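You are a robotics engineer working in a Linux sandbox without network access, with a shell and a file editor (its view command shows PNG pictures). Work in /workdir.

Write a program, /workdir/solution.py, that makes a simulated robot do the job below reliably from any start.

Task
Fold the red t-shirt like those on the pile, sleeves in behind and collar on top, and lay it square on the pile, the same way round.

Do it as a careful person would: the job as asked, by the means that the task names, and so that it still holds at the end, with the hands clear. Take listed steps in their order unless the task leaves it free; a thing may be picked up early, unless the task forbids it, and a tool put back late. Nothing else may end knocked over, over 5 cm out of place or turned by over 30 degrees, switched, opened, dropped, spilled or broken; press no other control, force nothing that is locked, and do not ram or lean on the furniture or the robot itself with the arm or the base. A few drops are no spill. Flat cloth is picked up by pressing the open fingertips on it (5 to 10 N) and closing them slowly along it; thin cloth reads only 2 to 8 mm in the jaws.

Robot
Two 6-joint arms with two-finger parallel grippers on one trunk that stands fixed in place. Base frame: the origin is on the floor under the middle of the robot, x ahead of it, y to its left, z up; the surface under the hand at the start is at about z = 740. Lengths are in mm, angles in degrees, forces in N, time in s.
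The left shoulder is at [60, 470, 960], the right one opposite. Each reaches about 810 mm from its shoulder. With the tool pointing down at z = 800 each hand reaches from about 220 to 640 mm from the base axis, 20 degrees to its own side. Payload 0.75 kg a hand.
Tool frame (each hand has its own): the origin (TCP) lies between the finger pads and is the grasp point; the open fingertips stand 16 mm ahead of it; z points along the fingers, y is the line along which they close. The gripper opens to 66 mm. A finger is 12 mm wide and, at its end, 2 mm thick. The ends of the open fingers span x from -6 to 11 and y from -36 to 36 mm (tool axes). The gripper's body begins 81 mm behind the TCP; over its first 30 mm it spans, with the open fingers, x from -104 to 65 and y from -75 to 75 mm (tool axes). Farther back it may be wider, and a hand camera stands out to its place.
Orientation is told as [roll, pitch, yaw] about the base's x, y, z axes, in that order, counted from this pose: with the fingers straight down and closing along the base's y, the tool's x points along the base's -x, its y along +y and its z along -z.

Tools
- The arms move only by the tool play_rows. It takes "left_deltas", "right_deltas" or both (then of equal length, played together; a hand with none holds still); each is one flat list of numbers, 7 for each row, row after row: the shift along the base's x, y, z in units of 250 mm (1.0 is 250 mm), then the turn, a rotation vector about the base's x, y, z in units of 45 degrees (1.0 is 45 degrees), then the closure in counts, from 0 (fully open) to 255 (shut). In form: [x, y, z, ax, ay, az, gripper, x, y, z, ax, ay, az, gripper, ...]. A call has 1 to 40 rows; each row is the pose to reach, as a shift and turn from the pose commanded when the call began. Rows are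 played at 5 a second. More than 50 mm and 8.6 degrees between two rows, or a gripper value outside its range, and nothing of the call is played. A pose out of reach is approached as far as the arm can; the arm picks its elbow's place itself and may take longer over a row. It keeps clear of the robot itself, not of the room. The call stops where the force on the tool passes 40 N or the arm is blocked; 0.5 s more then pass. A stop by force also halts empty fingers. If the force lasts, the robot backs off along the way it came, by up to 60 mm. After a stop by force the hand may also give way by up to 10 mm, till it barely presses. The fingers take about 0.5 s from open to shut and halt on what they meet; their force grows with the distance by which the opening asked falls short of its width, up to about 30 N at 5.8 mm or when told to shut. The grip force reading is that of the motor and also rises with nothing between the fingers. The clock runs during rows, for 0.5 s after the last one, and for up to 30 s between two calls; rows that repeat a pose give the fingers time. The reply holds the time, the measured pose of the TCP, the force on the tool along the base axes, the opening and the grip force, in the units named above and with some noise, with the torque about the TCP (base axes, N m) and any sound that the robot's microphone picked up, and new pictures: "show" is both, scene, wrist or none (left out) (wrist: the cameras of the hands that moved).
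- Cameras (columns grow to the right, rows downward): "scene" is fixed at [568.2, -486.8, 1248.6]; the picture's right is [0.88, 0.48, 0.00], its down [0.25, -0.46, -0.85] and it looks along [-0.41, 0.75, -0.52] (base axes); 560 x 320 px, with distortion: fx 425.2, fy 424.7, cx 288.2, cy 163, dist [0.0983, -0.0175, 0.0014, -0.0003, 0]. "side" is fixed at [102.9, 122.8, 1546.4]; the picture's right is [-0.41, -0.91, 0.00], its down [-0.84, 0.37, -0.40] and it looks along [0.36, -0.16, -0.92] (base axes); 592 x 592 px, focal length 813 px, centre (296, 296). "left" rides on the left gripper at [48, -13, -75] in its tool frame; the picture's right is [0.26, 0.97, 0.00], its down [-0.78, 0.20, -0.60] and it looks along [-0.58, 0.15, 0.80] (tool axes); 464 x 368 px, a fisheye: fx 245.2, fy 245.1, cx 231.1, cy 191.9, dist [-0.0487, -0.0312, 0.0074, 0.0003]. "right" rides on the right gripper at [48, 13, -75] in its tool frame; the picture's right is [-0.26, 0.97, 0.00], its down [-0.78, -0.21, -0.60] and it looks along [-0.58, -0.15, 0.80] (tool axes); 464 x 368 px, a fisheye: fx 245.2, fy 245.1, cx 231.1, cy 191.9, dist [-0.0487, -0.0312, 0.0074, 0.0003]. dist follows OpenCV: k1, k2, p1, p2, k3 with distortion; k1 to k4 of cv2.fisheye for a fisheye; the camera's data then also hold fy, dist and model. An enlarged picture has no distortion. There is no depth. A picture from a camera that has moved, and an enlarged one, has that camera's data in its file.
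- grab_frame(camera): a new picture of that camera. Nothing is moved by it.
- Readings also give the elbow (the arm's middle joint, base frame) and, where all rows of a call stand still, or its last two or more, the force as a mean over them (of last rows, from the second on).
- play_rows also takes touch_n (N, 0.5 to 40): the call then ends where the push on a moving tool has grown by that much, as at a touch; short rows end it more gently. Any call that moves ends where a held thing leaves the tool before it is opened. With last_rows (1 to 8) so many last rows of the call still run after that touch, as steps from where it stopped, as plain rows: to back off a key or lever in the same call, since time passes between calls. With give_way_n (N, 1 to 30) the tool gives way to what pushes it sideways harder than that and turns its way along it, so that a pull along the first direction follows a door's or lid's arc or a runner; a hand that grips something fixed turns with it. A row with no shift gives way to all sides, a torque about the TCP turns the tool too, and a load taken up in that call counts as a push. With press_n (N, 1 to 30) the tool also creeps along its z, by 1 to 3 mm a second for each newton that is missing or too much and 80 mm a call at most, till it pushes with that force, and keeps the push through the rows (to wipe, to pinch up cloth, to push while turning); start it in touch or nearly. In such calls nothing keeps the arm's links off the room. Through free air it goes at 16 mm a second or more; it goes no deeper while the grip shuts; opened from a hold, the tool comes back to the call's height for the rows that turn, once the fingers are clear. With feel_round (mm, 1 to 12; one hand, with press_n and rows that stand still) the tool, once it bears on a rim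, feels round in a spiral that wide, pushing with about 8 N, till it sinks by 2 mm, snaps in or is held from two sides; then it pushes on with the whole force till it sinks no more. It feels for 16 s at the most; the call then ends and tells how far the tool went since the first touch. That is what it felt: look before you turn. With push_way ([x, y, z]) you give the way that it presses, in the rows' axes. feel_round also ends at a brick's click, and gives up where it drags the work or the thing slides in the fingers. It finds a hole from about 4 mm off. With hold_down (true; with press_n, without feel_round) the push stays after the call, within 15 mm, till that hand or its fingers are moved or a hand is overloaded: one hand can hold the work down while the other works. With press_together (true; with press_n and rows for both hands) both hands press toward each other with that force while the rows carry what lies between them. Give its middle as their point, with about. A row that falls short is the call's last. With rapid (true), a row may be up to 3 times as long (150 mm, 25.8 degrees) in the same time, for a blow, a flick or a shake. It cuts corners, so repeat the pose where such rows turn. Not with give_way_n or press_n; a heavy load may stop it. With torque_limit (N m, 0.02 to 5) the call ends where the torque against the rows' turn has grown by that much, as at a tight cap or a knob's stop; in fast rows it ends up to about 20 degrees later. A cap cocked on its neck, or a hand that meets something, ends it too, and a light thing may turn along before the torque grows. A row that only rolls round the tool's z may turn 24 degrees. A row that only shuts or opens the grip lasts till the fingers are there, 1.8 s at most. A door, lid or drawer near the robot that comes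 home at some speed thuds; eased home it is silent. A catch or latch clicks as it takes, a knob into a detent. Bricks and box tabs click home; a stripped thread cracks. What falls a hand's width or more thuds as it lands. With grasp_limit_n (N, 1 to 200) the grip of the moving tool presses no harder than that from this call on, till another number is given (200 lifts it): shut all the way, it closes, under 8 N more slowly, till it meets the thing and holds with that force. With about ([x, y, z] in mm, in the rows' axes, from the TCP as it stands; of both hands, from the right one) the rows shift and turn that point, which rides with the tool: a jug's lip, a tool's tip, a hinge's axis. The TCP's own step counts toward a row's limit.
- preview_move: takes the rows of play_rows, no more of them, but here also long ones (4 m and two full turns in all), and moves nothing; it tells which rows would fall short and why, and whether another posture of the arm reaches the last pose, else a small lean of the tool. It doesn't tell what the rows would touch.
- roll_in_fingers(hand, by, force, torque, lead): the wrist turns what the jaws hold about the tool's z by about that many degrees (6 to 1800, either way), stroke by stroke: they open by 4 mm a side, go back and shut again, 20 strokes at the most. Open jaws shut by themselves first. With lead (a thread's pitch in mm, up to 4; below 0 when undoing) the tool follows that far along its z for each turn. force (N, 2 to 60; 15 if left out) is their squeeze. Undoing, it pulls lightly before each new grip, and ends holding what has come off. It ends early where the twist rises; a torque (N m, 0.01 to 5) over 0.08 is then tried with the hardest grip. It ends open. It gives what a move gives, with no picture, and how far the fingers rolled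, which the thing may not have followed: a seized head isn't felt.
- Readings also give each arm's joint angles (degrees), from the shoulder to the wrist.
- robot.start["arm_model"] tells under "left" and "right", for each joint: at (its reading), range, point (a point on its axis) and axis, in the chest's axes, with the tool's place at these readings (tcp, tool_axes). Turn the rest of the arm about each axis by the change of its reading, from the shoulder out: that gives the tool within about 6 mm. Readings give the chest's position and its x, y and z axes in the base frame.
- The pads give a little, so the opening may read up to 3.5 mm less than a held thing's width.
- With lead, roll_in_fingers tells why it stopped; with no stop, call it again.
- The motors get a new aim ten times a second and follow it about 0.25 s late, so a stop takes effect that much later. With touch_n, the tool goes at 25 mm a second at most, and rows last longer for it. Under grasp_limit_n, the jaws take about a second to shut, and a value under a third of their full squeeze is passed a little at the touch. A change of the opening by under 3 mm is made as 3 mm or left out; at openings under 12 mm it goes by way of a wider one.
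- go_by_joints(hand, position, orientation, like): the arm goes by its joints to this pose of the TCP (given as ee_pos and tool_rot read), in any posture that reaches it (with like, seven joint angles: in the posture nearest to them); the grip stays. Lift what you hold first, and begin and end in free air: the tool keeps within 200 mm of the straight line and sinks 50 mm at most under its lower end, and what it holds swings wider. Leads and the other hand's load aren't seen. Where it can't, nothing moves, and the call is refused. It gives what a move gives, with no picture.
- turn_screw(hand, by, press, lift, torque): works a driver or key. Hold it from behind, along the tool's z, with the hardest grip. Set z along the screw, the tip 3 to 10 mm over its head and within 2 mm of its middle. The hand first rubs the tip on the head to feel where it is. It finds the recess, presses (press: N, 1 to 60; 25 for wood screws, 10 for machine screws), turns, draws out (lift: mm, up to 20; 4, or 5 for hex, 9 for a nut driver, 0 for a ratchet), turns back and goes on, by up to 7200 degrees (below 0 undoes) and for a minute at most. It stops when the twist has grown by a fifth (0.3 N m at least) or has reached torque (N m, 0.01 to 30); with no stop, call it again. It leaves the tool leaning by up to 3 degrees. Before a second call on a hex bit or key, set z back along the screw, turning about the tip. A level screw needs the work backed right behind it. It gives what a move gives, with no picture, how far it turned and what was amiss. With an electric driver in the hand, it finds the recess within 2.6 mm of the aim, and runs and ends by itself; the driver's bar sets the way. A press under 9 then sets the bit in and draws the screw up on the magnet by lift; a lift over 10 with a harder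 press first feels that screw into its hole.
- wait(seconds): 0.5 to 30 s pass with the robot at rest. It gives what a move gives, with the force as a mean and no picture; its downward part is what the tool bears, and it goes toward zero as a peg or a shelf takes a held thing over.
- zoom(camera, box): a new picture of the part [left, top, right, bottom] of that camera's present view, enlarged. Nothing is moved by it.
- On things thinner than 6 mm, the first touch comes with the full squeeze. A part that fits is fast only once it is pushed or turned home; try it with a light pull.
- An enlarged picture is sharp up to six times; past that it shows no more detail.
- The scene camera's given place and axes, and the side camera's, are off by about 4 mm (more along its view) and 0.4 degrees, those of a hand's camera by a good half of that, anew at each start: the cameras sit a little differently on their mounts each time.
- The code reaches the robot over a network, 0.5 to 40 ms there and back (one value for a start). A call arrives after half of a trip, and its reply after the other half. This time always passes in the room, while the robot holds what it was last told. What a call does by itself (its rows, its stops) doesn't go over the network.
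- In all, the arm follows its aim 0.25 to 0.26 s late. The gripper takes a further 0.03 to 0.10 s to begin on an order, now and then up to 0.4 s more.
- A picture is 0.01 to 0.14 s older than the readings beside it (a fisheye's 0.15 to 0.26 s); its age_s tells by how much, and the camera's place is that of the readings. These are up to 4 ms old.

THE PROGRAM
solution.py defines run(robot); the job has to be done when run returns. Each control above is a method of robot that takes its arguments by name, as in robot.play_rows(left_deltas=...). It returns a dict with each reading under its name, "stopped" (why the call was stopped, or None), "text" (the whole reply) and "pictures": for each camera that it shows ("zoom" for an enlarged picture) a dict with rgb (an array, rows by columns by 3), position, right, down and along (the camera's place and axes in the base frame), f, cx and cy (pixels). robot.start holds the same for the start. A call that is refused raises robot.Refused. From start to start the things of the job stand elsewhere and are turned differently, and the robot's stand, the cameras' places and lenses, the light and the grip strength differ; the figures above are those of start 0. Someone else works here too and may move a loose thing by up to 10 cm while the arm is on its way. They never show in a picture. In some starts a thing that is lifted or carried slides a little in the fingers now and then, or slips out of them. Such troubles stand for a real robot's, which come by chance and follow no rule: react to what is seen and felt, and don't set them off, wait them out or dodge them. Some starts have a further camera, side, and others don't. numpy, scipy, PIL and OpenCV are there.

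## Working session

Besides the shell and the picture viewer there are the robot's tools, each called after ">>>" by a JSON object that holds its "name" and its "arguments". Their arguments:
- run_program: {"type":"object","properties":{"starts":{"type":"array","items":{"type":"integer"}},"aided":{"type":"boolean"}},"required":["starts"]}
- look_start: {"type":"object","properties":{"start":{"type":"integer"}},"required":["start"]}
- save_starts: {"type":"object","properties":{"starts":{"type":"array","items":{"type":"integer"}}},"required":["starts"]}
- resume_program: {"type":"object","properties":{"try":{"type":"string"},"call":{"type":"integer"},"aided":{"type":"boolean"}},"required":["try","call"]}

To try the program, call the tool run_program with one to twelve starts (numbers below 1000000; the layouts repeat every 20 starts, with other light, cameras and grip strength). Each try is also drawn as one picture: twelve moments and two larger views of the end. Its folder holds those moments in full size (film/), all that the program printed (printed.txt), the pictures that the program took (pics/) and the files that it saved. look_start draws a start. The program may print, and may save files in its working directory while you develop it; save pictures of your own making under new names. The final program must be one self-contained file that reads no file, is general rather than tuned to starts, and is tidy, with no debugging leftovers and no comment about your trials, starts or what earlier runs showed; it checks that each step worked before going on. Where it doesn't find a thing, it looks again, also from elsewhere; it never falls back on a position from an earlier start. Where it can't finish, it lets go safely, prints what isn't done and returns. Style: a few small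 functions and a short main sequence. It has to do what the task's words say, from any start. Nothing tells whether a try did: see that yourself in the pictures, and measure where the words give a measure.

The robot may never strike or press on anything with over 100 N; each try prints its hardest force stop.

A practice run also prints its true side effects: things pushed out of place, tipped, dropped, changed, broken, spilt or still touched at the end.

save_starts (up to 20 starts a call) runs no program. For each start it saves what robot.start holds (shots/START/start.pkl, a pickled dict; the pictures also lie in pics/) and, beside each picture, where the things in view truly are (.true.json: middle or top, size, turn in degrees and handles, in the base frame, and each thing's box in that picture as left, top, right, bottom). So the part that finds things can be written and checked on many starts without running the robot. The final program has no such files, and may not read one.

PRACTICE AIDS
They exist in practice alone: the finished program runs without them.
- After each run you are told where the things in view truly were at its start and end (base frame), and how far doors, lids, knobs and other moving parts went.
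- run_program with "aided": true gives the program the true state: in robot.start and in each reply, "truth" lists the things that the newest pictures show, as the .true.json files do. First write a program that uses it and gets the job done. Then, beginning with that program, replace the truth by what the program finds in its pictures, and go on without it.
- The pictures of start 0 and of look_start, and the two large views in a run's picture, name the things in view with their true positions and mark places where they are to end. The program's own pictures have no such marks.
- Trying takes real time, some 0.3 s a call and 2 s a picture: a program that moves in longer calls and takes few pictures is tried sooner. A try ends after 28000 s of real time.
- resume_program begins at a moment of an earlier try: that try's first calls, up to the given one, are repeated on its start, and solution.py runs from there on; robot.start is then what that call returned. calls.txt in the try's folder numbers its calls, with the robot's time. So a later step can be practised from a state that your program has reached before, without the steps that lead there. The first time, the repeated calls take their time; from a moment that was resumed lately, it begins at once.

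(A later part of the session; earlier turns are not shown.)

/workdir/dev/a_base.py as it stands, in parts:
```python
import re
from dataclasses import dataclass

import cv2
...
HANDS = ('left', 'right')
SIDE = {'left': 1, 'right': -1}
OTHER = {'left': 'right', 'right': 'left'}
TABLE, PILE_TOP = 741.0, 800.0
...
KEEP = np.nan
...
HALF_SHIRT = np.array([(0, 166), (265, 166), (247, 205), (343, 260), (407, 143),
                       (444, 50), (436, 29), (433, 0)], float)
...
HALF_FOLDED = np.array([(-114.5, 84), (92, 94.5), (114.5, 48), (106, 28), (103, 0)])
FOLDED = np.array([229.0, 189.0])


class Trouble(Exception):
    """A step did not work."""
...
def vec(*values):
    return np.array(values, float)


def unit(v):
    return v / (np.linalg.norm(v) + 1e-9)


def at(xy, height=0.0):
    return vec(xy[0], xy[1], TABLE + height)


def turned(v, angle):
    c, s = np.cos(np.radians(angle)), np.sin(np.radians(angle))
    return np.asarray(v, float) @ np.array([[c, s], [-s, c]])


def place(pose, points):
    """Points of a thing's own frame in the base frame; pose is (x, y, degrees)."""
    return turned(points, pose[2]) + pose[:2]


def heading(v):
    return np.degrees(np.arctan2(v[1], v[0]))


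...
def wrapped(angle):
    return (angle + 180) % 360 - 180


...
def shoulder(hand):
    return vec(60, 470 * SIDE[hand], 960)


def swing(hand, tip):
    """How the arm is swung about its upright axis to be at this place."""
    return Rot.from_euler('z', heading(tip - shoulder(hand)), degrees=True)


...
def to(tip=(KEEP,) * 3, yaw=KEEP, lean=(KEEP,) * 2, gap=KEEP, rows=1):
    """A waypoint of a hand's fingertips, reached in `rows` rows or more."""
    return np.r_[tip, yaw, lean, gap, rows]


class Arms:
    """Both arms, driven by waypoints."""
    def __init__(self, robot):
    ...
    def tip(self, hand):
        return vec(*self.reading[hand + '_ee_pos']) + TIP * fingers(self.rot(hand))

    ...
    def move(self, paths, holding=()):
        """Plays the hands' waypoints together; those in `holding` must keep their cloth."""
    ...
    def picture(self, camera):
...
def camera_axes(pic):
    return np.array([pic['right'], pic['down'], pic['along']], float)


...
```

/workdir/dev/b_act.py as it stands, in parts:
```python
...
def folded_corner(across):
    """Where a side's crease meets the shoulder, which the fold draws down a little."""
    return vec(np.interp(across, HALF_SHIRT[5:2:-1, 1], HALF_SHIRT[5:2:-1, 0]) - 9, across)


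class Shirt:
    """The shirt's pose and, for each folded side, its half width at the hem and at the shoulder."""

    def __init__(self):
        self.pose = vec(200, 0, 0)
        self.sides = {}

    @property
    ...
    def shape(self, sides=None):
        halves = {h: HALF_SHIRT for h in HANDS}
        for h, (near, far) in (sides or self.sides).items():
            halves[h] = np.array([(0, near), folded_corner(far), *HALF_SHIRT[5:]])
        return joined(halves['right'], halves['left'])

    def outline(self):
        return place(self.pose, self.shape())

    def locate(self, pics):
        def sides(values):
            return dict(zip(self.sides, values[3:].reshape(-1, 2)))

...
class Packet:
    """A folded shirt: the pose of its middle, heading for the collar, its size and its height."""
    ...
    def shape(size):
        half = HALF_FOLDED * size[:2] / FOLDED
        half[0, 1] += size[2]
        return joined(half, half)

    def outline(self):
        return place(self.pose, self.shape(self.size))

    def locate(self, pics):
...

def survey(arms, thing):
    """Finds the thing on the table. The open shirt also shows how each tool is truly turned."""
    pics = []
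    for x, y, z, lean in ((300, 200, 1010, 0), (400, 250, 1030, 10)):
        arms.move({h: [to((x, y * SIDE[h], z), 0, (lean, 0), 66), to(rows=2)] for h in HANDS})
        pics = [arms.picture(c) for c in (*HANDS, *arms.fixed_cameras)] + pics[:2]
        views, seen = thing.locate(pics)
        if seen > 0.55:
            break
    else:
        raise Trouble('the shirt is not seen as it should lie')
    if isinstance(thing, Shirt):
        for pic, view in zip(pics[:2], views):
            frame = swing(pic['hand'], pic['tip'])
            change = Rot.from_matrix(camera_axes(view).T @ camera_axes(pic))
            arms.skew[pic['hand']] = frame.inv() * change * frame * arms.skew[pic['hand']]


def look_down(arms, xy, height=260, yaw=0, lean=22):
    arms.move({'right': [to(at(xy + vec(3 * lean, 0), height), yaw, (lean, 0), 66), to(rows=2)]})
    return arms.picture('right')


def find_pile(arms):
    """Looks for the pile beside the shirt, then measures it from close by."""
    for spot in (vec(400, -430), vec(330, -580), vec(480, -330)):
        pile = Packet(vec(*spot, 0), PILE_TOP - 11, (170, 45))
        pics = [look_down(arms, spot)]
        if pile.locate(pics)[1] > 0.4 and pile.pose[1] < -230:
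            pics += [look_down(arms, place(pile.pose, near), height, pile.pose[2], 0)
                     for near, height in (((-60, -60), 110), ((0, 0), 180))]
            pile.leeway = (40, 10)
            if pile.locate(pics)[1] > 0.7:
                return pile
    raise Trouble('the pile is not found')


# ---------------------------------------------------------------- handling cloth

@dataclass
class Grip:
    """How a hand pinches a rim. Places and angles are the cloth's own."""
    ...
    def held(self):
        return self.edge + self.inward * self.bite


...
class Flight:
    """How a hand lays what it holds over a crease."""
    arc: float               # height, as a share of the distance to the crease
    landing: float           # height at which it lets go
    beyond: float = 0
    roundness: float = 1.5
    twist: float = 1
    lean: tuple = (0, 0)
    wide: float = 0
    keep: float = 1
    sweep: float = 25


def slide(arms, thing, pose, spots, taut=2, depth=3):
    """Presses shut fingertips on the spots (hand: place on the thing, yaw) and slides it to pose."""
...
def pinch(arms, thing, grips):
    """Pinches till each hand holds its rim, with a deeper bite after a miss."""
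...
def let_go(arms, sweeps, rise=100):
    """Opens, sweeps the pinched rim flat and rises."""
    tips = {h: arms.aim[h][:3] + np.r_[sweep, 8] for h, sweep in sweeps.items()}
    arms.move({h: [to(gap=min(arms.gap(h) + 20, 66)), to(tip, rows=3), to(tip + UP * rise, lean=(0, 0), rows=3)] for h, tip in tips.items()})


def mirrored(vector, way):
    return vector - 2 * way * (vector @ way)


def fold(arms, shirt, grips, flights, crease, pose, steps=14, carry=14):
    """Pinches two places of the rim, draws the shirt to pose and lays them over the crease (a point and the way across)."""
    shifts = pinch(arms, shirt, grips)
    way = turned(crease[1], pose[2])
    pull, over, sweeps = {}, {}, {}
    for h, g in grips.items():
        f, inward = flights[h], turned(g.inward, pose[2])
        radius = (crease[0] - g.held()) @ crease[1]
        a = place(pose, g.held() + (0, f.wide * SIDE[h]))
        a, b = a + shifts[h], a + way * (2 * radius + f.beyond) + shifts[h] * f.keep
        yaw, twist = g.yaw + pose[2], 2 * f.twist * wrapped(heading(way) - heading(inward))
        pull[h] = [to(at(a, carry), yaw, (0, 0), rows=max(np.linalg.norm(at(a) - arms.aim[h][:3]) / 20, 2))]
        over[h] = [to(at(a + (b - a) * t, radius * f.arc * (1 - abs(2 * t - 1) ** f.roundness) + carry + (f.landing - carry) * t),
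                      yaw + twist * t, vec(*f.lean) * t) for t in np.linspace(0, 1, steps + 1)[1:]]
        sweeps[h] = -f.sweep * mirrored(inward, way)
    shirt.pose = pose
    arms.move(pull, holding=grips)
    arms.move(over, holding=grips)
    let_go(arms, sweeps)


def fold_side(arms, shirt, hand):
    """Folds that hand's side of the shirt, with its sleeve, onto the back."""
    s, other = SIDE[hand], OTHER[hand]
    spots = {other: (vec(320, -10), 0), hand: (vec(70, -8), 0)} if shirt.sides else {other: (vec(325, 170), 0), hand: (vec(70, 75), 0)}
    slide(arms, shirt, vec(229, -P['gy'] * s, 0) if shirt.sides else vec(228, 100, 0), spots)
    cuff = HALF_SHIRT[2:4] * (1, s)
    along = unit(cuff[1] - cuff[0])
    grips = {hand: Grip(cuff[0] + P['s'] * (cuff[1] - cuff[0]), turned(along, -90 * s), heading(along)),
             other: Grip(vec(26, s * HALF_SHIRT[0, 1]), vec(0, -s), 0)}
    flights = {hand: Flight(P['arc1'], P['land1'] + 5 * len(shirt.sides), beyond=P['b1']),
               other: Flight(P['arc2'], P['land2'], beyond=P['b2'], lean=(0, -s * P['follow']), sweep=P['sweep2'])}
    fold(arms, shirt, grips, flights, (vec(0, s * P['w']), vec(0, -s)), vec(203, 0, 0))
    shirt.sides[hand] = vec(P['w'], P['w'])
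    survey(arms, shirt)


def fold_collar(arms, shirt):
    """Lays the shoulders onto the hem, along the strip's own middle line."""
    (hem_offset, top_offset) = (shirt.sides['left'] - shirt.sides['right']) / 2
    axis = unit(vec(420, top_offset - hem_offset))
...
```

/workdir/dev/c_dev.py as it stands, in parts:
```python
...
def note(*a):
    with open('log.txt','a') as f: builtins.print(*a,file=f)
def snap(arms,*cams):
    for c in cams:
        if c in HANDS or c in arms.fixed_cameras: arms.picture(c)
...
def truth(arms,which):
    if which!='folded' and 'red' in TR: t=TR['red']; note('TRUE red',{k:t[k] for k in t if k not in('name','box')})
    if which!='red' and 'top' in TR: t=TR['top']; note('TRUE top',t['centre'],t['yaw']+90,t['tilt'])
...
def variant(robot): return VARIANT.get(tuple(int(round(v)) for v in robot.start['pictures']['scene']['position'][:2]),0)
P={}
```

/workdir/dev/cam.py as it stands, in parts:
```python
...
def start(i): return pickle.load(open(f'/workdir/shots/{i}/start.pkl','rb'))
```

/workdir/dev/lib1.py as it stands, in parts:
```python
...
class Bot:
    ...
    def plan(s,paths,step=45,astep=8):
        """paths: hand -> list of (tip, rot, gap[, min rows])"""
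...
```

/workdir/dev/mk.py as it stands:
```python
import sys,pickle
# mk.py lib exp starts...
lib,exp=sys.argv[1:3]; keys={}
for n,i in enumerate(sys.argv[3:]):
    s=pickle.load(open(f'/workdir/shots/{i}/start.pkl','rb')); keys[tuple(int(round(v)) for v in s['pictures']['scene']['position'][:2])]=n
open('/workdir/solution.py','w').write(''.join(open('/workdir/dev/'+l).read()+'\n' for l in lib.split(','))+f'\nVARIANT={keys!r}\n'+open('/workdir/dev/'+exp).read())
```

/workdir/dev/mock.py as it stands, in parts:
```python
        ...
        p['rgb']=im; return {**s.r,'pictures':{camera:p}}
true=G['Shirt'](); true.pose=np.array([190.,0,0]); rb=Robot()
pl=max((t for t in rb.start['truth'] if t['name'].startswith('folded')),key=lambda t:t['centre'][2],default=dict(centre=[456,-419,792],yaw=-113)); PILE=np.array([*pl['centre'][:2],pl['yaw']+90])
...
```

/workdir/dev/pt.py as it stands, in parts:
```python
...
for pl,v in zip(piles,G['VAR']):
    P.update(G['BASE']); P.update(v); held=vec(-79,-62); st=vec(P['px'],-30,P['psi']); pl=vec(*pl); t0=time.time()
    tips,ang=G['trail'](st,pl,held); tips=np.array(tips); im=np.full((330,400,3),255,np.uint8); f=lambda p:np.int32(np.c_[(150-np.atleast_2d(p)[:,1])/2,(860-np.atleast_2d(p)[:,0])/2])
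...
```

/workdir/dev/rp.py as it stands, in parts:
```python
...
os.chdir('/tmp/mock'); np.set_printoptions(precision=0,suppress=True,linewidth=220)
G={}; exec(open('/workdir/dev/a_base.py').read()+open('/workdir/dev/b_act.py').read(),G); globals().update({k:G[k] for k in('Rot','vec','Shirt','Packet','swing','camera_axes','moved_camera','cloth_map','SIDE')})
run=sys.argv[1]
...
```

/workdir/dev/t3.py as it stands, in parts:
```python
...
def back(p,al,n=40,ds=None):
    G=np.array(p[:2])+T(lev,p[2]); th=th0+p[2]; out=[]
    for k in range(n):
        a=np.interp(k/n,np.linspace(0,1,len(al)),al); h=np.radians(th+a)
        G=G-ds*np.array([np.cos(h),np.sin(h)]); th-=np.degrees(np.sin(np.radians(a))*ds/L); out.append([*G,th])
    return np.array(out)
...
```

```bash
cd /workdir/dev; cp b_act.py old_b16.py; cp a_base.py old_a16.py; python3 - <<'E'
b=open('b_act.py').read()
head=b[:b.index('def survey(')]
new='''def survey(arms, thing):
    """Finds the thing on the table. The unfolded shirt also shows how each tool is truly turned."""
    pics = []
    for (x, y, z), gap, enough in (((300, 200, 1010), 66, 0.88), ((380, 220, 1000), 0, 0.75)):
        arms.move({h: [to((x, y * SIDE[h], z), 0, (0, 0), gap), to(rows=2)] for h in HANDS})
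        pics = pics[:2] + [arms.picture(c) for c in (*HANDS, *arms.fixed_cameras)]
        views, seen = thing.locate(pics)
        if seen > enough:
            break
    else:
        raise Trouble('the shirt does not lie as it should')
    if isinstance(thing, Shirt):
        for pic, view in zip(pics[:2], views):
            frame = swing(pic['hand'], pic['tip'])
            change = Rot.from_matrix(camera_axes(view).T @ camera_axes(pic))
            arms.skew[pic['hand']] = frame.inv() * change * frame * arms.skew[pic['hand']]
    return thing


def look_down(arms, xy, height=260, yaw=0, lean=22):
    arms.move({'right': [to(at(xy + vec(3 * lean, 0), height), yaw, (lean, 0), 66), to(rows=2)]})
    return arms.picture('right')


def find_pile(arms):
    """Looks for the pile beside the shirt, then measures it from close by."""
    for spot in (vec(400, -430), vec(330, -580), vec(480, -330)):
        pile = Packet(vec(*spot, 0), PILE_TOP - 11, (170, 45))
        pics = [look_down(arms, spot)]
        if pile.locate(pics)[1] > 0.4 and pile.pose[1] < -230:
            pics += [look_down(arms, place(pile.pose, near), height, pile.pose[2], 0)
                     for near, height in (((-60, -60), 110), ((0, 0), 180))]
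            pile.leeway = (40, 10)
            if pile.locate(pics)[1] > 0.7:
                return pile
    raise Trouble('the pile is not found')


'''
mid=b[b.index('# ---------------------------------------------------------------- handling cloth'):b.index('def fold(')]
mid=mid.replace("    survey(arms, thing)\n","    return survey(arms, thing)\n")
tail='''def fold(arms, shirt, grips, flights, crease, pose, steps=14, carry=14):
    """Pinches two places of the rim, draws the shirt to pose and lays them over the crease,
    which is given as a point and the way across it."""
    shifts = pinch(arms, shirt, grips)
    way = turned(crease[1], pose[2])
    pull, over, sweeps = {}, {}, {}
    for h, g in grips.items():
        f, inward = flights[h], turned(g.inward, pose[2])
        radius = (crease[0] - g.held()) @ crease[1]
        a = place(pose, g.held() + (0, f.wide * SIDE[h]))
        a, b = a + shifts[h], a + way * (2 * radius + f.beyond) + shifts[h] * f.keep + turned((f.dx, 0), pose[2])
        yaw, twist = g.yaw + pose[2], 2 * f.twist * wrapped(heading(way) - heading(inward))
        pull[h] = [to(at(a, carry), yaw, (0, 0), rows=max(np.linalg.norm(at(a) - arms.aim[h][:3]) / 20, 2))]
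        over[h] = [to(at(a + (b - a) * t, radius * f.arc * (1 - abs(2 * t - 1) ** f.roundness) + carry + (f.landing - carry) * t),
                      yaw + twist * t, vec(*f.lean) * t) for t in np.linspace(0, 1, steps + 1)[1:]]
        sweeps[h] = -f.sweep * mirrored(inward, way)
    arms.move(pull, holding=grips)
    shirt.pose = pose
    try:
        arms.move(over, holding=grips)
    except Trouble:
        arms.move(pull)
        raise
    let_go(arms, sweeps)


def fold_side(arms, shirt, hand):
    """Folds that hand's side of the shirt, with its sleeve, onto the back."""
    s, other = SIDE[hand], OTHER[hand]
    if shirt.sides:
        slide(arms, shirt, vec(229, -112 * s, 0), {other: (vec(320, -10), 0), hand: (vec(70, -8), 0)})
    else:
        slide(arms, shirt, vec(228, -100 * s, 0), {other: (vec(325, -170 * s), 0), hand: (vec(70, -75 * s), 0)})
    cuff = HALF_SHIRT[2:4] * (1, s)
    along = unit(cuff[1] - cuff[0])
    grips = {hand: Grip(cuff[0] + P['s'] * (cuff[1] - cuff[0]), turned(along, -90 * s), heading(along)),
             other: Grip(vec(26, s * HALF_SHIRT[0, 1]), vec(0, -s), 0)}
    flights = {hand: Flight(P['arc1'], 19 + 5 * len(shirt.sides), beyond=P['b1'], twist=P['tw1'], dx=P['dx1']),
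               other: Flight(0.8, 16, beyond=-2, lean=(0, -25 * s))}
    fold(arms, shirt, grips, flights, (vec(0, s * CREASE), vec(0, -s)), vec(203, 0, 0))
    return survey(arms, Shirt(shirt.pose, {**shirt.sides, hand: vec(CREASE, CREASE)}))


def fold_collar(arms, shirt):
    """Lays the shoulders onto the hem, along the strip's own middle line."""
    hem_offset, top_offset = (shirt.sides['left'] - shirt.sides['right']) / 2
    axis = unit(vec(420, top_offset - hem_offset))
    pose = vec(*place(shirt.pose, axis * (245 - shirt.pose[0])), shirt.pose[2])
    grips, flights = {}, {}
    for h, s in SIDE.items():
        slant = 33 * s - shirt.pose[2]
        grips[h] = Grip(folded_corner(shirt.sides[h][1]) * (1, s), turned((-1, 0), slant), 90 * s + slant,
                        gap=P['kgap'], bite=P['kbite'], stay=0.4, thickness=2.2)
        flights[h] = Flight(P['karc'], P['kland'], beyond=P['kb'], roundness=2, twist=0.6, lean=(0, 15 * s), wide=P['kwide'], keep=0.5)
    fold(arms, shirt, grips, flights, (vec(0, hem_offset) + 216 * axis, -axis), pose, 22, 18)
    return survey(arms, Packet(vec(*place(pose, (100, hem_offset)), pose[2] + 180), TABLE + 12, (70, 25)))


def turn_round(arms, packet):
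    """Turns the packet across, pressing on opposite corners, so that a crease corner faces the right arm."""
    pose = vec(470, -30, 87)
    halfway = (packet.pose[2] + pose[2]) / 2
    corners = np.array([(-1, -1), (1, -1), (1, 1), (-1, 1)]) * (FOLDED / 2 - (40, 26)) - (6, 0)
    corner = min(corners, key=lambda c: abs(wrapped(heading(c) + halfway - 85)))
    yaw = wrapped(heading(corner) + packet.pose[2] - 90)
    return slide(arms, packet, pose, {'left': (corner, yaw), 'right': (-corner - (12, 0), yaw)}, taut=3, depth=0)


def trail(start, end, held, count=50):
    """Plans how to tow a packet by its point `held`, so that it trails from pose start to pose end.
    It swings round on the table, so as to go up the pile as straight as the arm's reach allows."""
    share = (np.arange(count) + 0.5) / count
    corner = place(end, FOLDED / 2)

    def follow(plan):
        length = plan[0] * 100
        steer = np.interp(share, np.linspace(0, 1, len(plan) - 1), plan[1:])
        turns = np.sin(steer) * length / count / TRAILING
        ways = np.radians(start[2] + heading(held)) + np.cumsum(turns) - turns / 2 + steer
        path = place(start, held) + np.cumsum(np.c_[np.cos(ways), np.sin(ways)], axis=0) * length / count
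        return path, start[2] + np.degrees(np.cumsum(turns)), np.degrees(steer), length * (share[-1] - share)

    def flaws(plan):
        path, angles, steer, to_go = follow(plan)
        reach = np.linalg.norm(path - shoulder('right')[:2], axis=1)
        before, aside = turned(path - corner, -end[2] - heading(FOLDED)).T
        return np.r_[path[-1] - place(end, held + unit(held) * P['cb']), 2 * (angles[-1] - end[2] - P['ca']), plan[0] * P['wl'],
                     np.maximum(reach - 715, 0) / 5, (steer / 70) ** 4, np.diff(plan[1:]),
                     steer / 40 * np.interp(to_go, (200, 380), (5, 0.3)),
                     np.minimum(aside, 0) / 20 * np.exp(-(before / 50) ** 2)]

    path, angles, steer, to_go = follow(least_squares(flaws, np.r_[6, np.linspace(0, -0.6, 9)]).x)
    rest = to_go[np.argmin(np.linalg.norm(path - corner, axis=1))]
    heights = np.interp(to_go, (0, rest * P['cpeak'], rest + 20, rest + 140), (PILE_TOP - TABLE + P['cland'], P['ch'], P['h0'], 14))
    P['steer'], P['k'] = steer, np.argmin(np.linalg.norm(path - corner, axis=1))
    return [at(p, z) for p, z in zip(path, heights)], angles


def stack(arms, packet):
    """Takes the packet by a corner of its crease and tows it up onto the pile."""
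    pile = find_pile(arms)
    grip = Grip(packet.shape(packet.size)[0], unit(vec(1, 1)), -45, gap=58, bite=44, tilt=P['ctilt'], stay=0.3, thickness=4)
    pinch(arms, packet, {'right': grip})
    tips, angles = trail(packet.pose, pile.pose, grip.held())
    note('tow', packet.pose, pile.pose, grip.held(), P['steer'][::5], 'turn at corner', angles[P['k']] - pile.pose[2])
    try:
        arms.move({'right': [to(tip, grip.yaw + angle, (0, 0)) for tip, angle in zip(tips, angles)]}, holding=['right'])
    except Trouble:
        angle = arms.aim['right'][3] - grip.yaw
        packet.pose = vec(*(arms.tip('right')[:2] - turned(grip.held(), angle)), angle)
        raise
    let_go(arms, {'right': -32 * turned(grip.inward, pile.pose[2])})
    return pile


def check_pile(arms, pile):
    """From above, the pile must have its former outline."""
    top = Packet(pile.pose, PILE_TOP + 6, (40, 15))
    seen = top.locate([look_down(arms, pile.pose[:2]), look_down(arms, pile.pose[:2], 200, pile.pose[2], 0)])[1]
    if seen < 0.7 or np.linalg.norm(top.outline() - pile.outline(), axis=1).max() > 30:
        raise Trouble('it does not lie square on the pile')


# ---------------------------------------------------------------- the job

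def stand_clear(arms):
    """Lets go where the hands are and raises them."""
    arms.move({h: [to(gap=max(arms.aim[h][6], 24), rows=2), to((KEEP, KEEP, max(arms.aim[h][2], 920)), rows=4)] for h in HANDS})


def insist(step, arms, thing, *details):
    """Does a step. After a mishap it lets go and, if the thing still lies as before, begins anew."""
    for _ in range(2):
        try:
            return step(arms, thing, *details)
        except Trouble as trouble:
            print(f'{step.__name__}: {trouble}; trying again')
            stand_clear(arms)
            survey(arms, thing)
    return step(arms, thing, *details)


def run(robot):
    arms, undone = Arms(robot), 'The shirt is not folded'
    try:
        shirt = survey(arms, Shirt(vec(200, 0, 0), {}))
        shirt = insist(fold_side, arms, shirt, 'right')
        shirt = insist(fold_side, arms, shirt, 'left')
        packet = insist(fold_collar, arms, shirt)
        undone = 'The shirt is folded but not stacked as it should be'
        packet = insist(turn_round, arms, packet)
        check_pile(arms, insist(stack, arms, packet))
        print('The shirt is folded and lies on the pile.')
    except (Trouble, robot.Refused) as trouble:
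        print(f'{undone}: {trouble}.')
        with suppress(Trouble, robot.Refused):
            stand_clear(arms)
'''
head=head.replace("""    def __init__(self):
        self.pose = vec(200, 0, 0)
        self.sides = {}
""","""    def __init__(self, pose, sides):
        self.pose, self.sides = pose, sides
""")
mid=mid.replace("    sweep: float = 25\n","    sweep: float = 24\n    dx: float = 0\n")
open('b_act.py','w').write(head+new+mid+tail)
a=open('a_base.py').read()
a=a.replace("import re\n","import re\nfrom contextlib import suppress\n").replace("FOLDED = np.array([229.0, 189.0])\n","""FOLDED = np.array([229.0, 189.0])
CREASE = 85.0                              # from the shirt's middle to where a side is folded
TRAILING = 158.0                           # a towed packet swings about a point this far behind the hand
""")
open('a_base.py','w').write(a)
c=open('c_dev.py').read()
c+='''
def print(*a): note('PRINT',*a); builtins.print(*a)
_run=run
def run(robot):
    v=VAR[variant(robot)]; P.update(BASE); P.update(v); note(v)
    if P.get('noside'):
        _i=Arms.__init__
        def init(s,r):
            _i(s,r); s.fixed_cameras=[c for c in s.fixed_cameras if c!='side']
        Arms.__init__=init
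        _p=Arms.picture
        def pic(s,c):
            r=_p(s,c)
            if c=='scene': _p(s,'side')
            return r
        Arms.picture=pic
    try: _run(robot)
    except Exception: note(traceback.format_exc()); print('CRASH')
_cp=check_pile
def check_pile(arms,pile):
    try: _cp(arms,pile)
    finally:
        truth(arms,'both')
        arms.move({'right':[to(at(pile.pose[:2]+turned((-40,-130),pile.pose[2]),170),pile.pose[2]+90,turned((0,-25),pile.pose[2])),to(rows=2)]}); snap(arms,'right')
'''
open('c_dev.py','w').write(c)
E
cat > e13.py <<'E'
BASE=dict(s=0.7,arc1=0.65,b1=-4,tw1=1,dx1=0,kgap=52,kbite=38,karc=0.95,kland=32,kb=24,kwide=4,
  ctilt=10,cland=14,cb=15,ca=-3,wl=0.5,h0=100,ch=120,cpeak=0.55)
S=[dict(s=0.6),dict(s=0.72),dict(s=0.84),dict(s=0.6,tw1=1.4),dict(s=0.72,dx1=10,b1=-8),dict(s=0.72,arc1=0.85)]
T=[dict(),dict(h0=112,ch=132),dict(h0=105,ch=110,kb=32),dict(h0=100,ch=135,cpeak=0.4,kwide=0)]
VAR=[dict(S[i%6],**T[i%4],**({'noside':1} if i%3==0 else {})) for i in range(12)]
E
cd ..; python3 dev/mk.py a_base.py,b_act.py,c_dev.py e13.py 0 1 2 5 6 8 9 11 13 14 16 18; cd dev
sed -i "s/true=G\['Shirt'\](); true.pose=np.array(\[190.,0,0\])/true=G['Shirt'](np.array([190.,0,0]),{})/" mock.py
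python3 pt.py "[(411,-410,0),(376,-444,5),(305,-353,1),(390,-401,-8),(348,-373,-6),(355,-356,-8),(342,-442,16),(404,-440,27),(386,-448,25),(442,-400,-24),(443,-385,-10),(307,-377,1)]" 2>&1 | tail -3; sed -i "s/st=vec(P\['px'\],-30,P\['psi'\])/st=vec(470,-35,90)/" pt.py;  python3 pt.py "[(411,-410,0),(376,-444,5),(305,-353,1),(390,-401,-8),(348,-373,-6),(355,-356,-8),(342,-442,16),(404,-440,27),(386,-448,25),(442,-400,-24),(443,-385,-10),(307,-377,1)]"; for s in 2 11 14; do python3 mock.py $s; done
```

```text
    P.update(G['BASE']); P.update(v); held=vec(-79,-62); st=vec(P['px'],-30,P['psi']); pl=vec(*pl); t0=time.time()
                                                                ~^^^^^^
KeyError: 'px'
[ 411. -410.    0.] steer [ 78.  22. -15. -36. -57. -87. -50. -16.  -8. -15.] turn@corner 19 end [-92. -72.] -2.4 reach 720.0 0.05
[ 376. -444.    5.] steer [ 67.  22. -17. -47. -68. -78. -33.  -9.  -4.  -8.] turn@corner 9 end [-91. -71.] -2.5 reach 718.0 0.03
[ 305. -353.    1.] steer [ 75.  31. -30. -65. -78. -83. -39.  -8.  -0.  -4.] turn@corner 2 end [-91. -71.] -2.8 reach 719.0 0.03
[ 390. -401.   -8.] steer [ 81.  12. -21. -25. -38. -87. -79. -23.  -2.  -7.] turn@corner 7 end [-91. -72.] -2.8 reach 719.0 0.04
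[ 348. -373.   -6.] steer [ 74.  16. -16. -41. -66. -86. -59. -15.  -1.  -7.] turn@corner 7 end [-91. -72.] -2.7 reach 720.0 0.04
[ 355. -356.   -8.] steer [ 80.  12. -17. -35. -59. -90. -73. -18.   1.  -4.] turn@corner 2 end [-91. -72.] -2.8 reach 721.0 0.05
[ 342. -442.   16.] steer [ 70.  33. -36. -67. -71. -71. -16.  -2.  -0.  -2.] turn@corner -1 end [-91. -71.] -2.8 reach 715.0 0.04
[ 404. -440.   27.] steer [ 74.  43. -34. -70. -74. -69. -11.  -1.  -1.  -3.] turn@corner 0 end [-91. -71.] -2.8 reach 716.0 0.04
[ 386. -448.   25.] steer [ 73.  40. -35. -70. -72. -69. -11.  -0.  -0.  -1.] turn@corner -2 end [-91. -71.] -2.9 reach 716.0 0.04
[ 442. -400.  -24.] steer [ 76.  17. -25. -23. -21. -63. -87. -36. -17. -26.] turn@corner 34 end [-92. -72.] -2.5 reach 724.0 0.03
[ 443. -385.  -10.] steer [ 95.  20. -36. -78. -41.  93. -75. -55. -32. -31.] turn@corner 64 end [-92. -72.] -2.7 reach 726.0 0.03
[ 307. -377.    1.] steer [ 71.  28. -29. -62. -75. -80. -36.  -8.  -1.  -4.] turn@corner 3 end [-91. -71.] -2.8 reach 718.0 0.03
The shirt is folded and lies on the pile.
2 time 120 calls 89 pile [ 305. -353.    1.]
The shirt is folded and lies on the pile.
11 time 120 calls 89 pile [ 404. -440.   27.]
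The shirt is folded and lies on the pile.
14 time 120 calls 89 pile [ 442. -400.  -24.]
```

View /workdir/dev/m1.png

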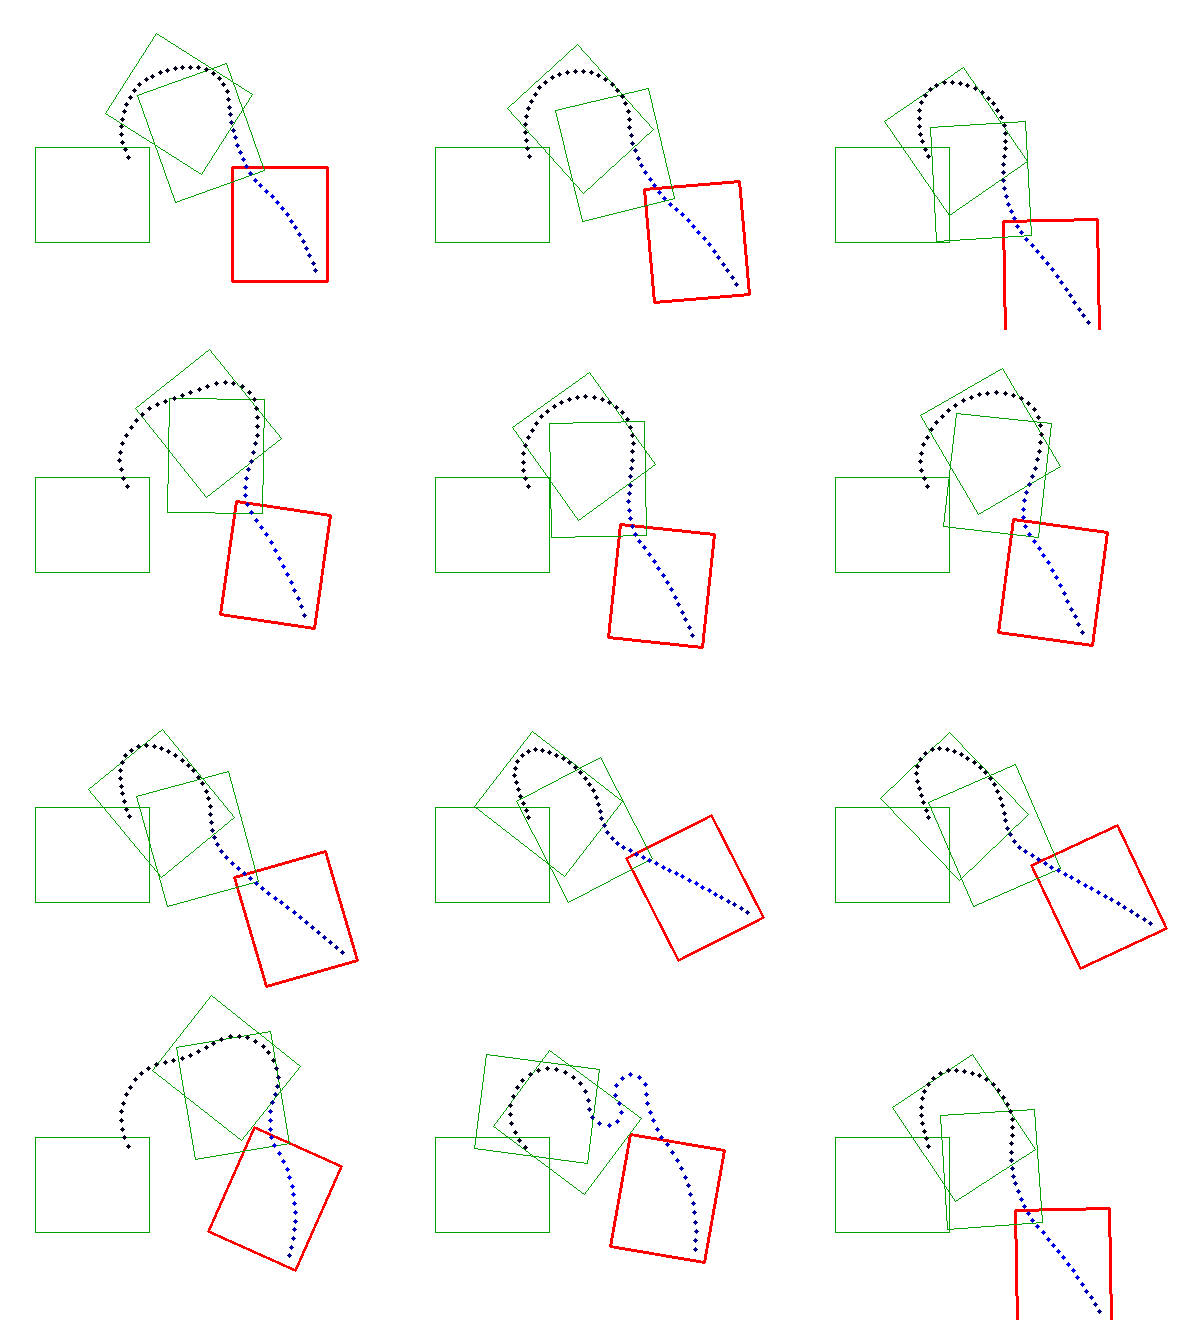

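```bash
cd /workdir/dev; python3 - <<'E'
b=open('b_act.py').read()
old=b[b.index("        return np.r_[path[-1] - place(end, held"):b.index("    rest = to_go[")]
new='''        return np.r_[path[-1] - place(end, held + unit(held) * P['cb']), 2 * (angles[-1] - end[2] - P['ca']),
                     np.maximum(reach - 715, 0) / 5, 3 * np.diff(plan[1:]), plan[0] / 2,
                     (steer / np.interp(to_go, (220, 400), (P['near'], P['far']))) ** 3,
                     np.minimum(aside, 0) / 20 * np.exp(-(before / 50) ** 2)]

    plans = [least_squares(flaws, np.r_[length, np.linspace(first, -0.8, 6), -0.4, -0.2, -0.2]) for length, first in ((6, 0), (9, 0.8))]
    path, angles, steer, to_go = follow(min(plans, key=lambda plan: plan.cost).x)
'''
open('b_act.py','w').write(b.replace(old,new))
E
sed -i "s/wl=0.5/near=19,far=62/" e13.py; cd ..; python3 dev/mk.py a_base.py,b_act.py,c_dev.py e13.py 0 1 2 5 6 8 9 11 13 14 16 18; cd dev; python3 pt.py "[(411,-410,0),(383,-409,-30),(305,-353,1),(390,-401,-8),(456,-419,-23),(355,-356,-8),(342,-442,16),(404,-440,27),(462,-462,-17),(442,-400,-24),(443,-385,-10),(430,-405,3)]"
cat > pr.py <<'E'
import numpy as np,os
os.chdir('/tmp/mock'); np.set_printoptions(precision=0,suppress=True,linewidth=200)
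G={}; exec(open('/workdir/solution.py').read(),G); P=G['P']; P.update(G['BASE']); vec=G['vec']; rng=np.random.default_rng(0); R=[]
for i in range(200):
    pl=vec(rng.uniform(300,470),rng.uniform(-470,-350),rng.uniform(-30,30)); st=vec(470,-35,90)+rng.normal(0,(8,8,4)); held=vec(-77,-62)+rng.normal(0,(2,6))
    tips,a=G['trail'](st,pl,held); tips=np.array(tips); s=P['steer']; R.append([*pl,s.max(),s.min(),a[P['k']]-pl[2],abs(np.diff(s)).max(),np.linalg.norm(tips[:,:2]-(60,-470),axis=1).max(),np.linalg.norm(tips[-1,:2]-G['place'](pl,held*(1+15/np.linalg.norm(held)))),a.max(),np.linalg.norm(np.diff(tips[:,:2],axis=0),axis=1).sum()])
R=np.array(R); print(np.percentile(R[:,3:],[0,10,50,90,100],axis=0)); print(R[np.argsort(-R[:,6])[:3]])
E
python3 pr.py
```

```text
[ 411. -410.    0.] steer [ 65.  34. -15. -51. -68. -64. -34. -20. -18. -20.] turn@corner 30 end [-91. -72.] -2.5 reach 719.0 0.04
[ 383. -409.  -30.] steer [ 45.  16. -15. -26. -39. -75. -61. -31. -19. -20.] turn@corner 32 end [-91. -72.] -2.7 reach 718.0 0.04
[ 305. -353.    1.] steer [ 69.  30. -27. -64. -78. -77. -45. -15.   1.   3.] turn@corner 0 end [-91. -71.] -2.9 reach 719.0 0.06
[ 390. -401.   -8.] steer [ 60.  28. -14. -46. -66. -69. -40. -22. -18. -20.] turn@corner 32 end [-91. -72.] -2.6 reach 720.0 0.04
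[ 456. -419.  -23.] steer [ 65.  21. -21. -24. -26. -68. -63. -35. -25. -28.] turn@corner 44 end [-93. -73.] -1.7 reach 728.0 0.04
[ 355. -356.   -8.] steer [ 70.  34. -20. -58. -75. -71. -39. -21. -17. -19.] turn@corner 29 end [-91. -72.] -2.9 reach 720.0 0.04
[ 342. -442.   16.] steer [-26. -34. -41. -40. -30. -16. -12. -14. -16. -17.] turn@corner 24 end [-91. -71.] -2.2 reach 587.0 0.05
[ 404. -440.   27.] steer [-27. -33. -37. -33. -24. -12. -13. -15. -16. -17.] turn@corner 23 end [-91. -71.] -2.2 reach 587.0 0.06
[ 462. -462.  -17.] steer [ 57.  21. -18. -25. -28. -63. -56. -32. -23. -26.] turn@corner 41 end [-92. -72.] -1.6 reach 723.0 0.04
[ 442. -400.  -24.] steer [ 64.  21. -20. -24. -30. -76. -63. -34. -25. -27.] turn@corner 43 end [-93. -73.] -2.0 reach 727.0 0.05
[ 443. -385.  -10.] steer [ 80.  28. -16. -32. -46. -83. -49. -28. -23. -26.] turn@corner 42 end [-93. -73.] -2.2 reach 723.0 0.04
[ 430. -405.    3.] steer [ 68.  37. -13. -51. -68. -63. -33. -21. -19. -21.] turn@corner 34 end [-92. -72.] -2.3 reach 720.0 0.04
[[-18.8 -90.6   2.6   1.8 560.9   0.1  80.5 381.4]
 [ -8.1 -81.2  16.8   3.1 587.5   0.2  87.9 458.9]
 [ 53.2 -68.1  27.9   8.9 716.9   0.7 113.6 727. ]
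 [ 77.6 -46.7  39.3  12.9 723.2   2.1 122.6 845.8]
 [ 90.1 -35.2  53.4  21.2 736.1   6.3 132.1 917.6]]
[[ 392.4 -357.8   19.    90.1  -90.6   19.8   21.2  719.8    1.4  129.1  678.4]
 [ 412.1 -360.4   18.8   89.1  -88.2   30.7   20.6  719.7    1.5  132.1  655.2]
 [ 468.  -385.8   24.4   84.3  -80.6   27.    20.4  715.9    0.9  125.3  623.8]]
```

View /workdir/dev/m1.png

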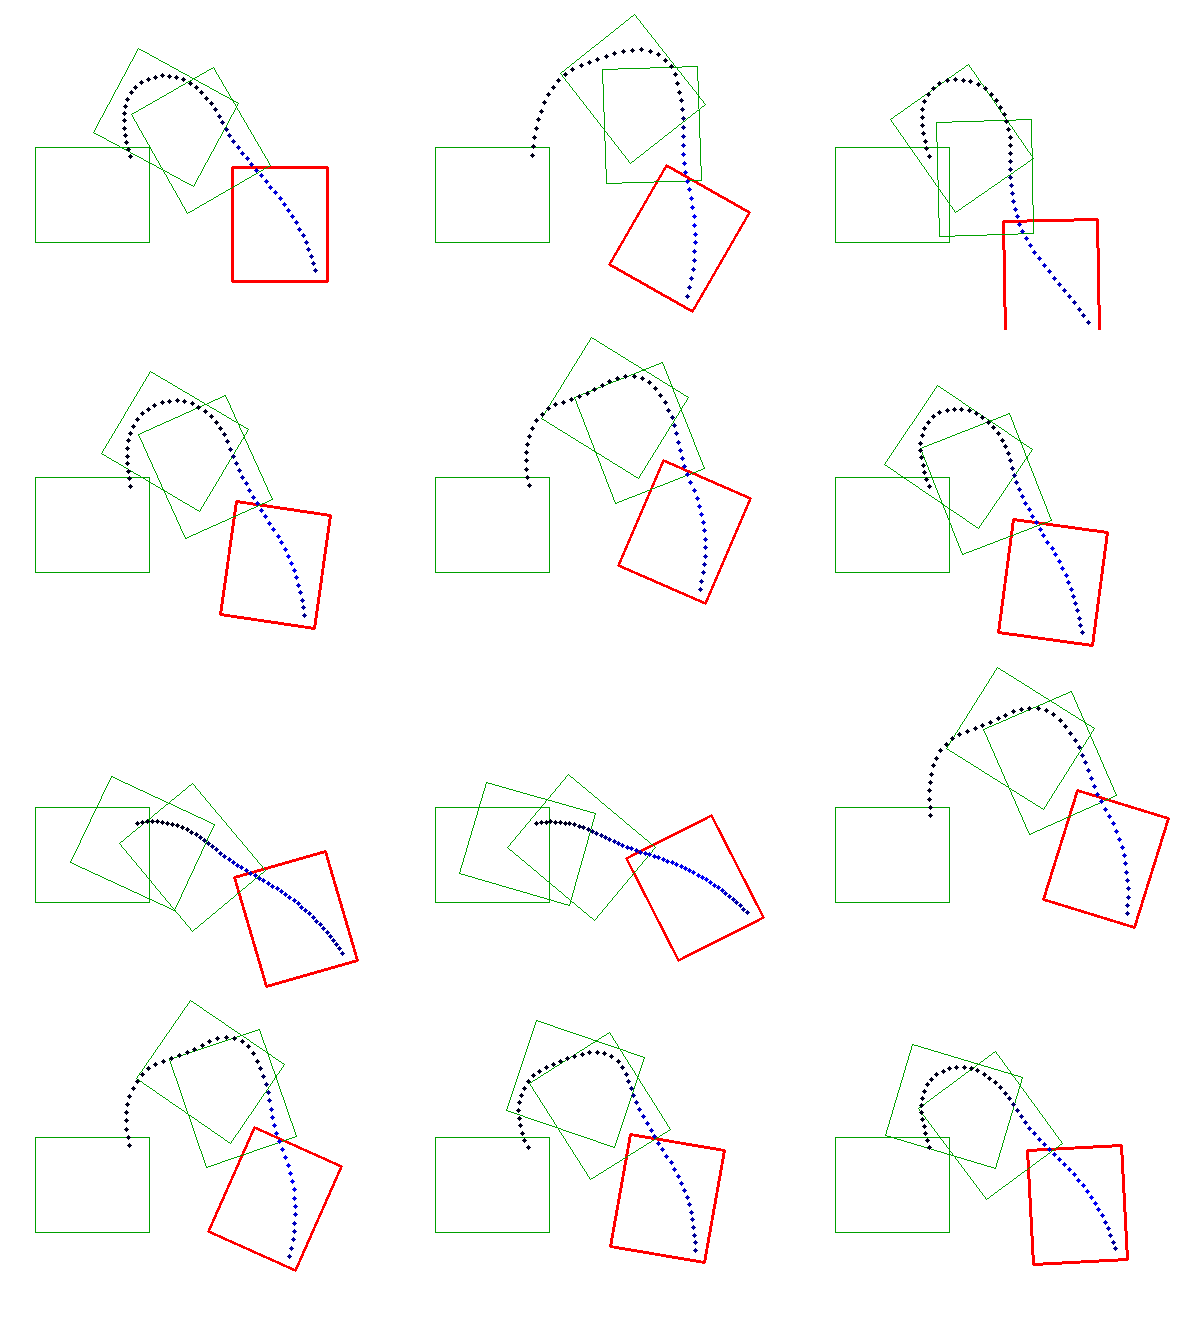

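```bash
cd /workdir; ls; ls dev; ls runs; wc -l dev/a_base.py dev/b_act.py dev/c_dev.py dev/e13.py solution.py
```

```text
dev
pics
runs
shots
solution.py
start0
a_base.py
act1.py
act2.py
at.py
b_act.py
c_dev.py
cam.py
e1.py
e10.py
e11.py
e12.py
e13.py
e2.py
e3.py
e4.py
e5.py
e6.py
e7.py
e8.py
e9.py
lefts.py
lib0.py
lib1.py
m1.png
m2.png
m3.png
mix.py
mk.py
mock.py
montage.py
old_a11.py
old_a13.py
old_a14.py
old_a16.py
old_b10.py
old_b11.py
old_b13.py
old_b14.py
old_b16.py
old_b9.py
piles.py
pr.py
pt.py
rp.py
see.py
sf.py
st.py
st1.py
st2.py
st3.py
st4.py
st5.py
stages.py
sv.py
t1.py
t2.py
t3.py
t4.py
t5.py
tb.py
tc.py
te.py
tf.py
tl.py
tops.py
tp.py
vis1.py
zs.py
002_start19
004_start119
004_start19
004_start59
005_start1
005_start11
005_start119
005_start13
005_start139
005_start14
005_start17
005_start19
005_start24
005_start29
005_start39
005_start59
006_start1
006_start11
006_start119
006_start13
006_start139
006_start14
006_start17
006_start19
006_start24
006_start29
006_start39
006_start59
007_start1
007_start11
007_start119
007_start13
007_start139
007_start14
007_start17
007_start19
007_start24
007_start29
007_start39
007_start59
008_start1
008_start11
008_start119
008_start13
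008_start139
008_start14
008_start17
008_start19
008_start24
008_start29
008_start39
008_start59
009_start1
009_start11
009_start119
009_start13
009_start139
009_start14
009_start17
009_start19
009_start24
009_start29
009_start39
009_start59
010_start1
010_start11
010_start119
010_start13
010_start139
010_start14
010_start17
010_start19
010_start24
010_start29
010_start39
010_start59
011_start1
011_start11
011_start119
011_start13
011_start139
011_start14
011_start17
011_start19
011_start24
011_start29
011_start39
011_start59
012_start1
012_start11
012_start119
012_start13
012_start139
012_start14
012_start17
012_start19
012_start24
012_start29
012_start39
012_start59
013_start10
013_start12
013_start15
013_start18
013_start2
013_start3
013_start31
013_start4
013_start7
013_start79
013_start8
013_start9
014_start10
014_start12
014_start14
014_start15
014_start17
014_start2
014_start3
014_start31
014_start4
014_start7
014_start79
014_start8
016_start10
016_start12
016_start15
016_start17
016_start30
016_start32
016_start35
016_start37
016_start50
016_start52
016_start55
016_start57
  354 dev/a_base.py
  372 dev/b_act.py
   72 dev/c_dev.py
    5 dev/e13.py
  808 solution.py
 1611 total
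```

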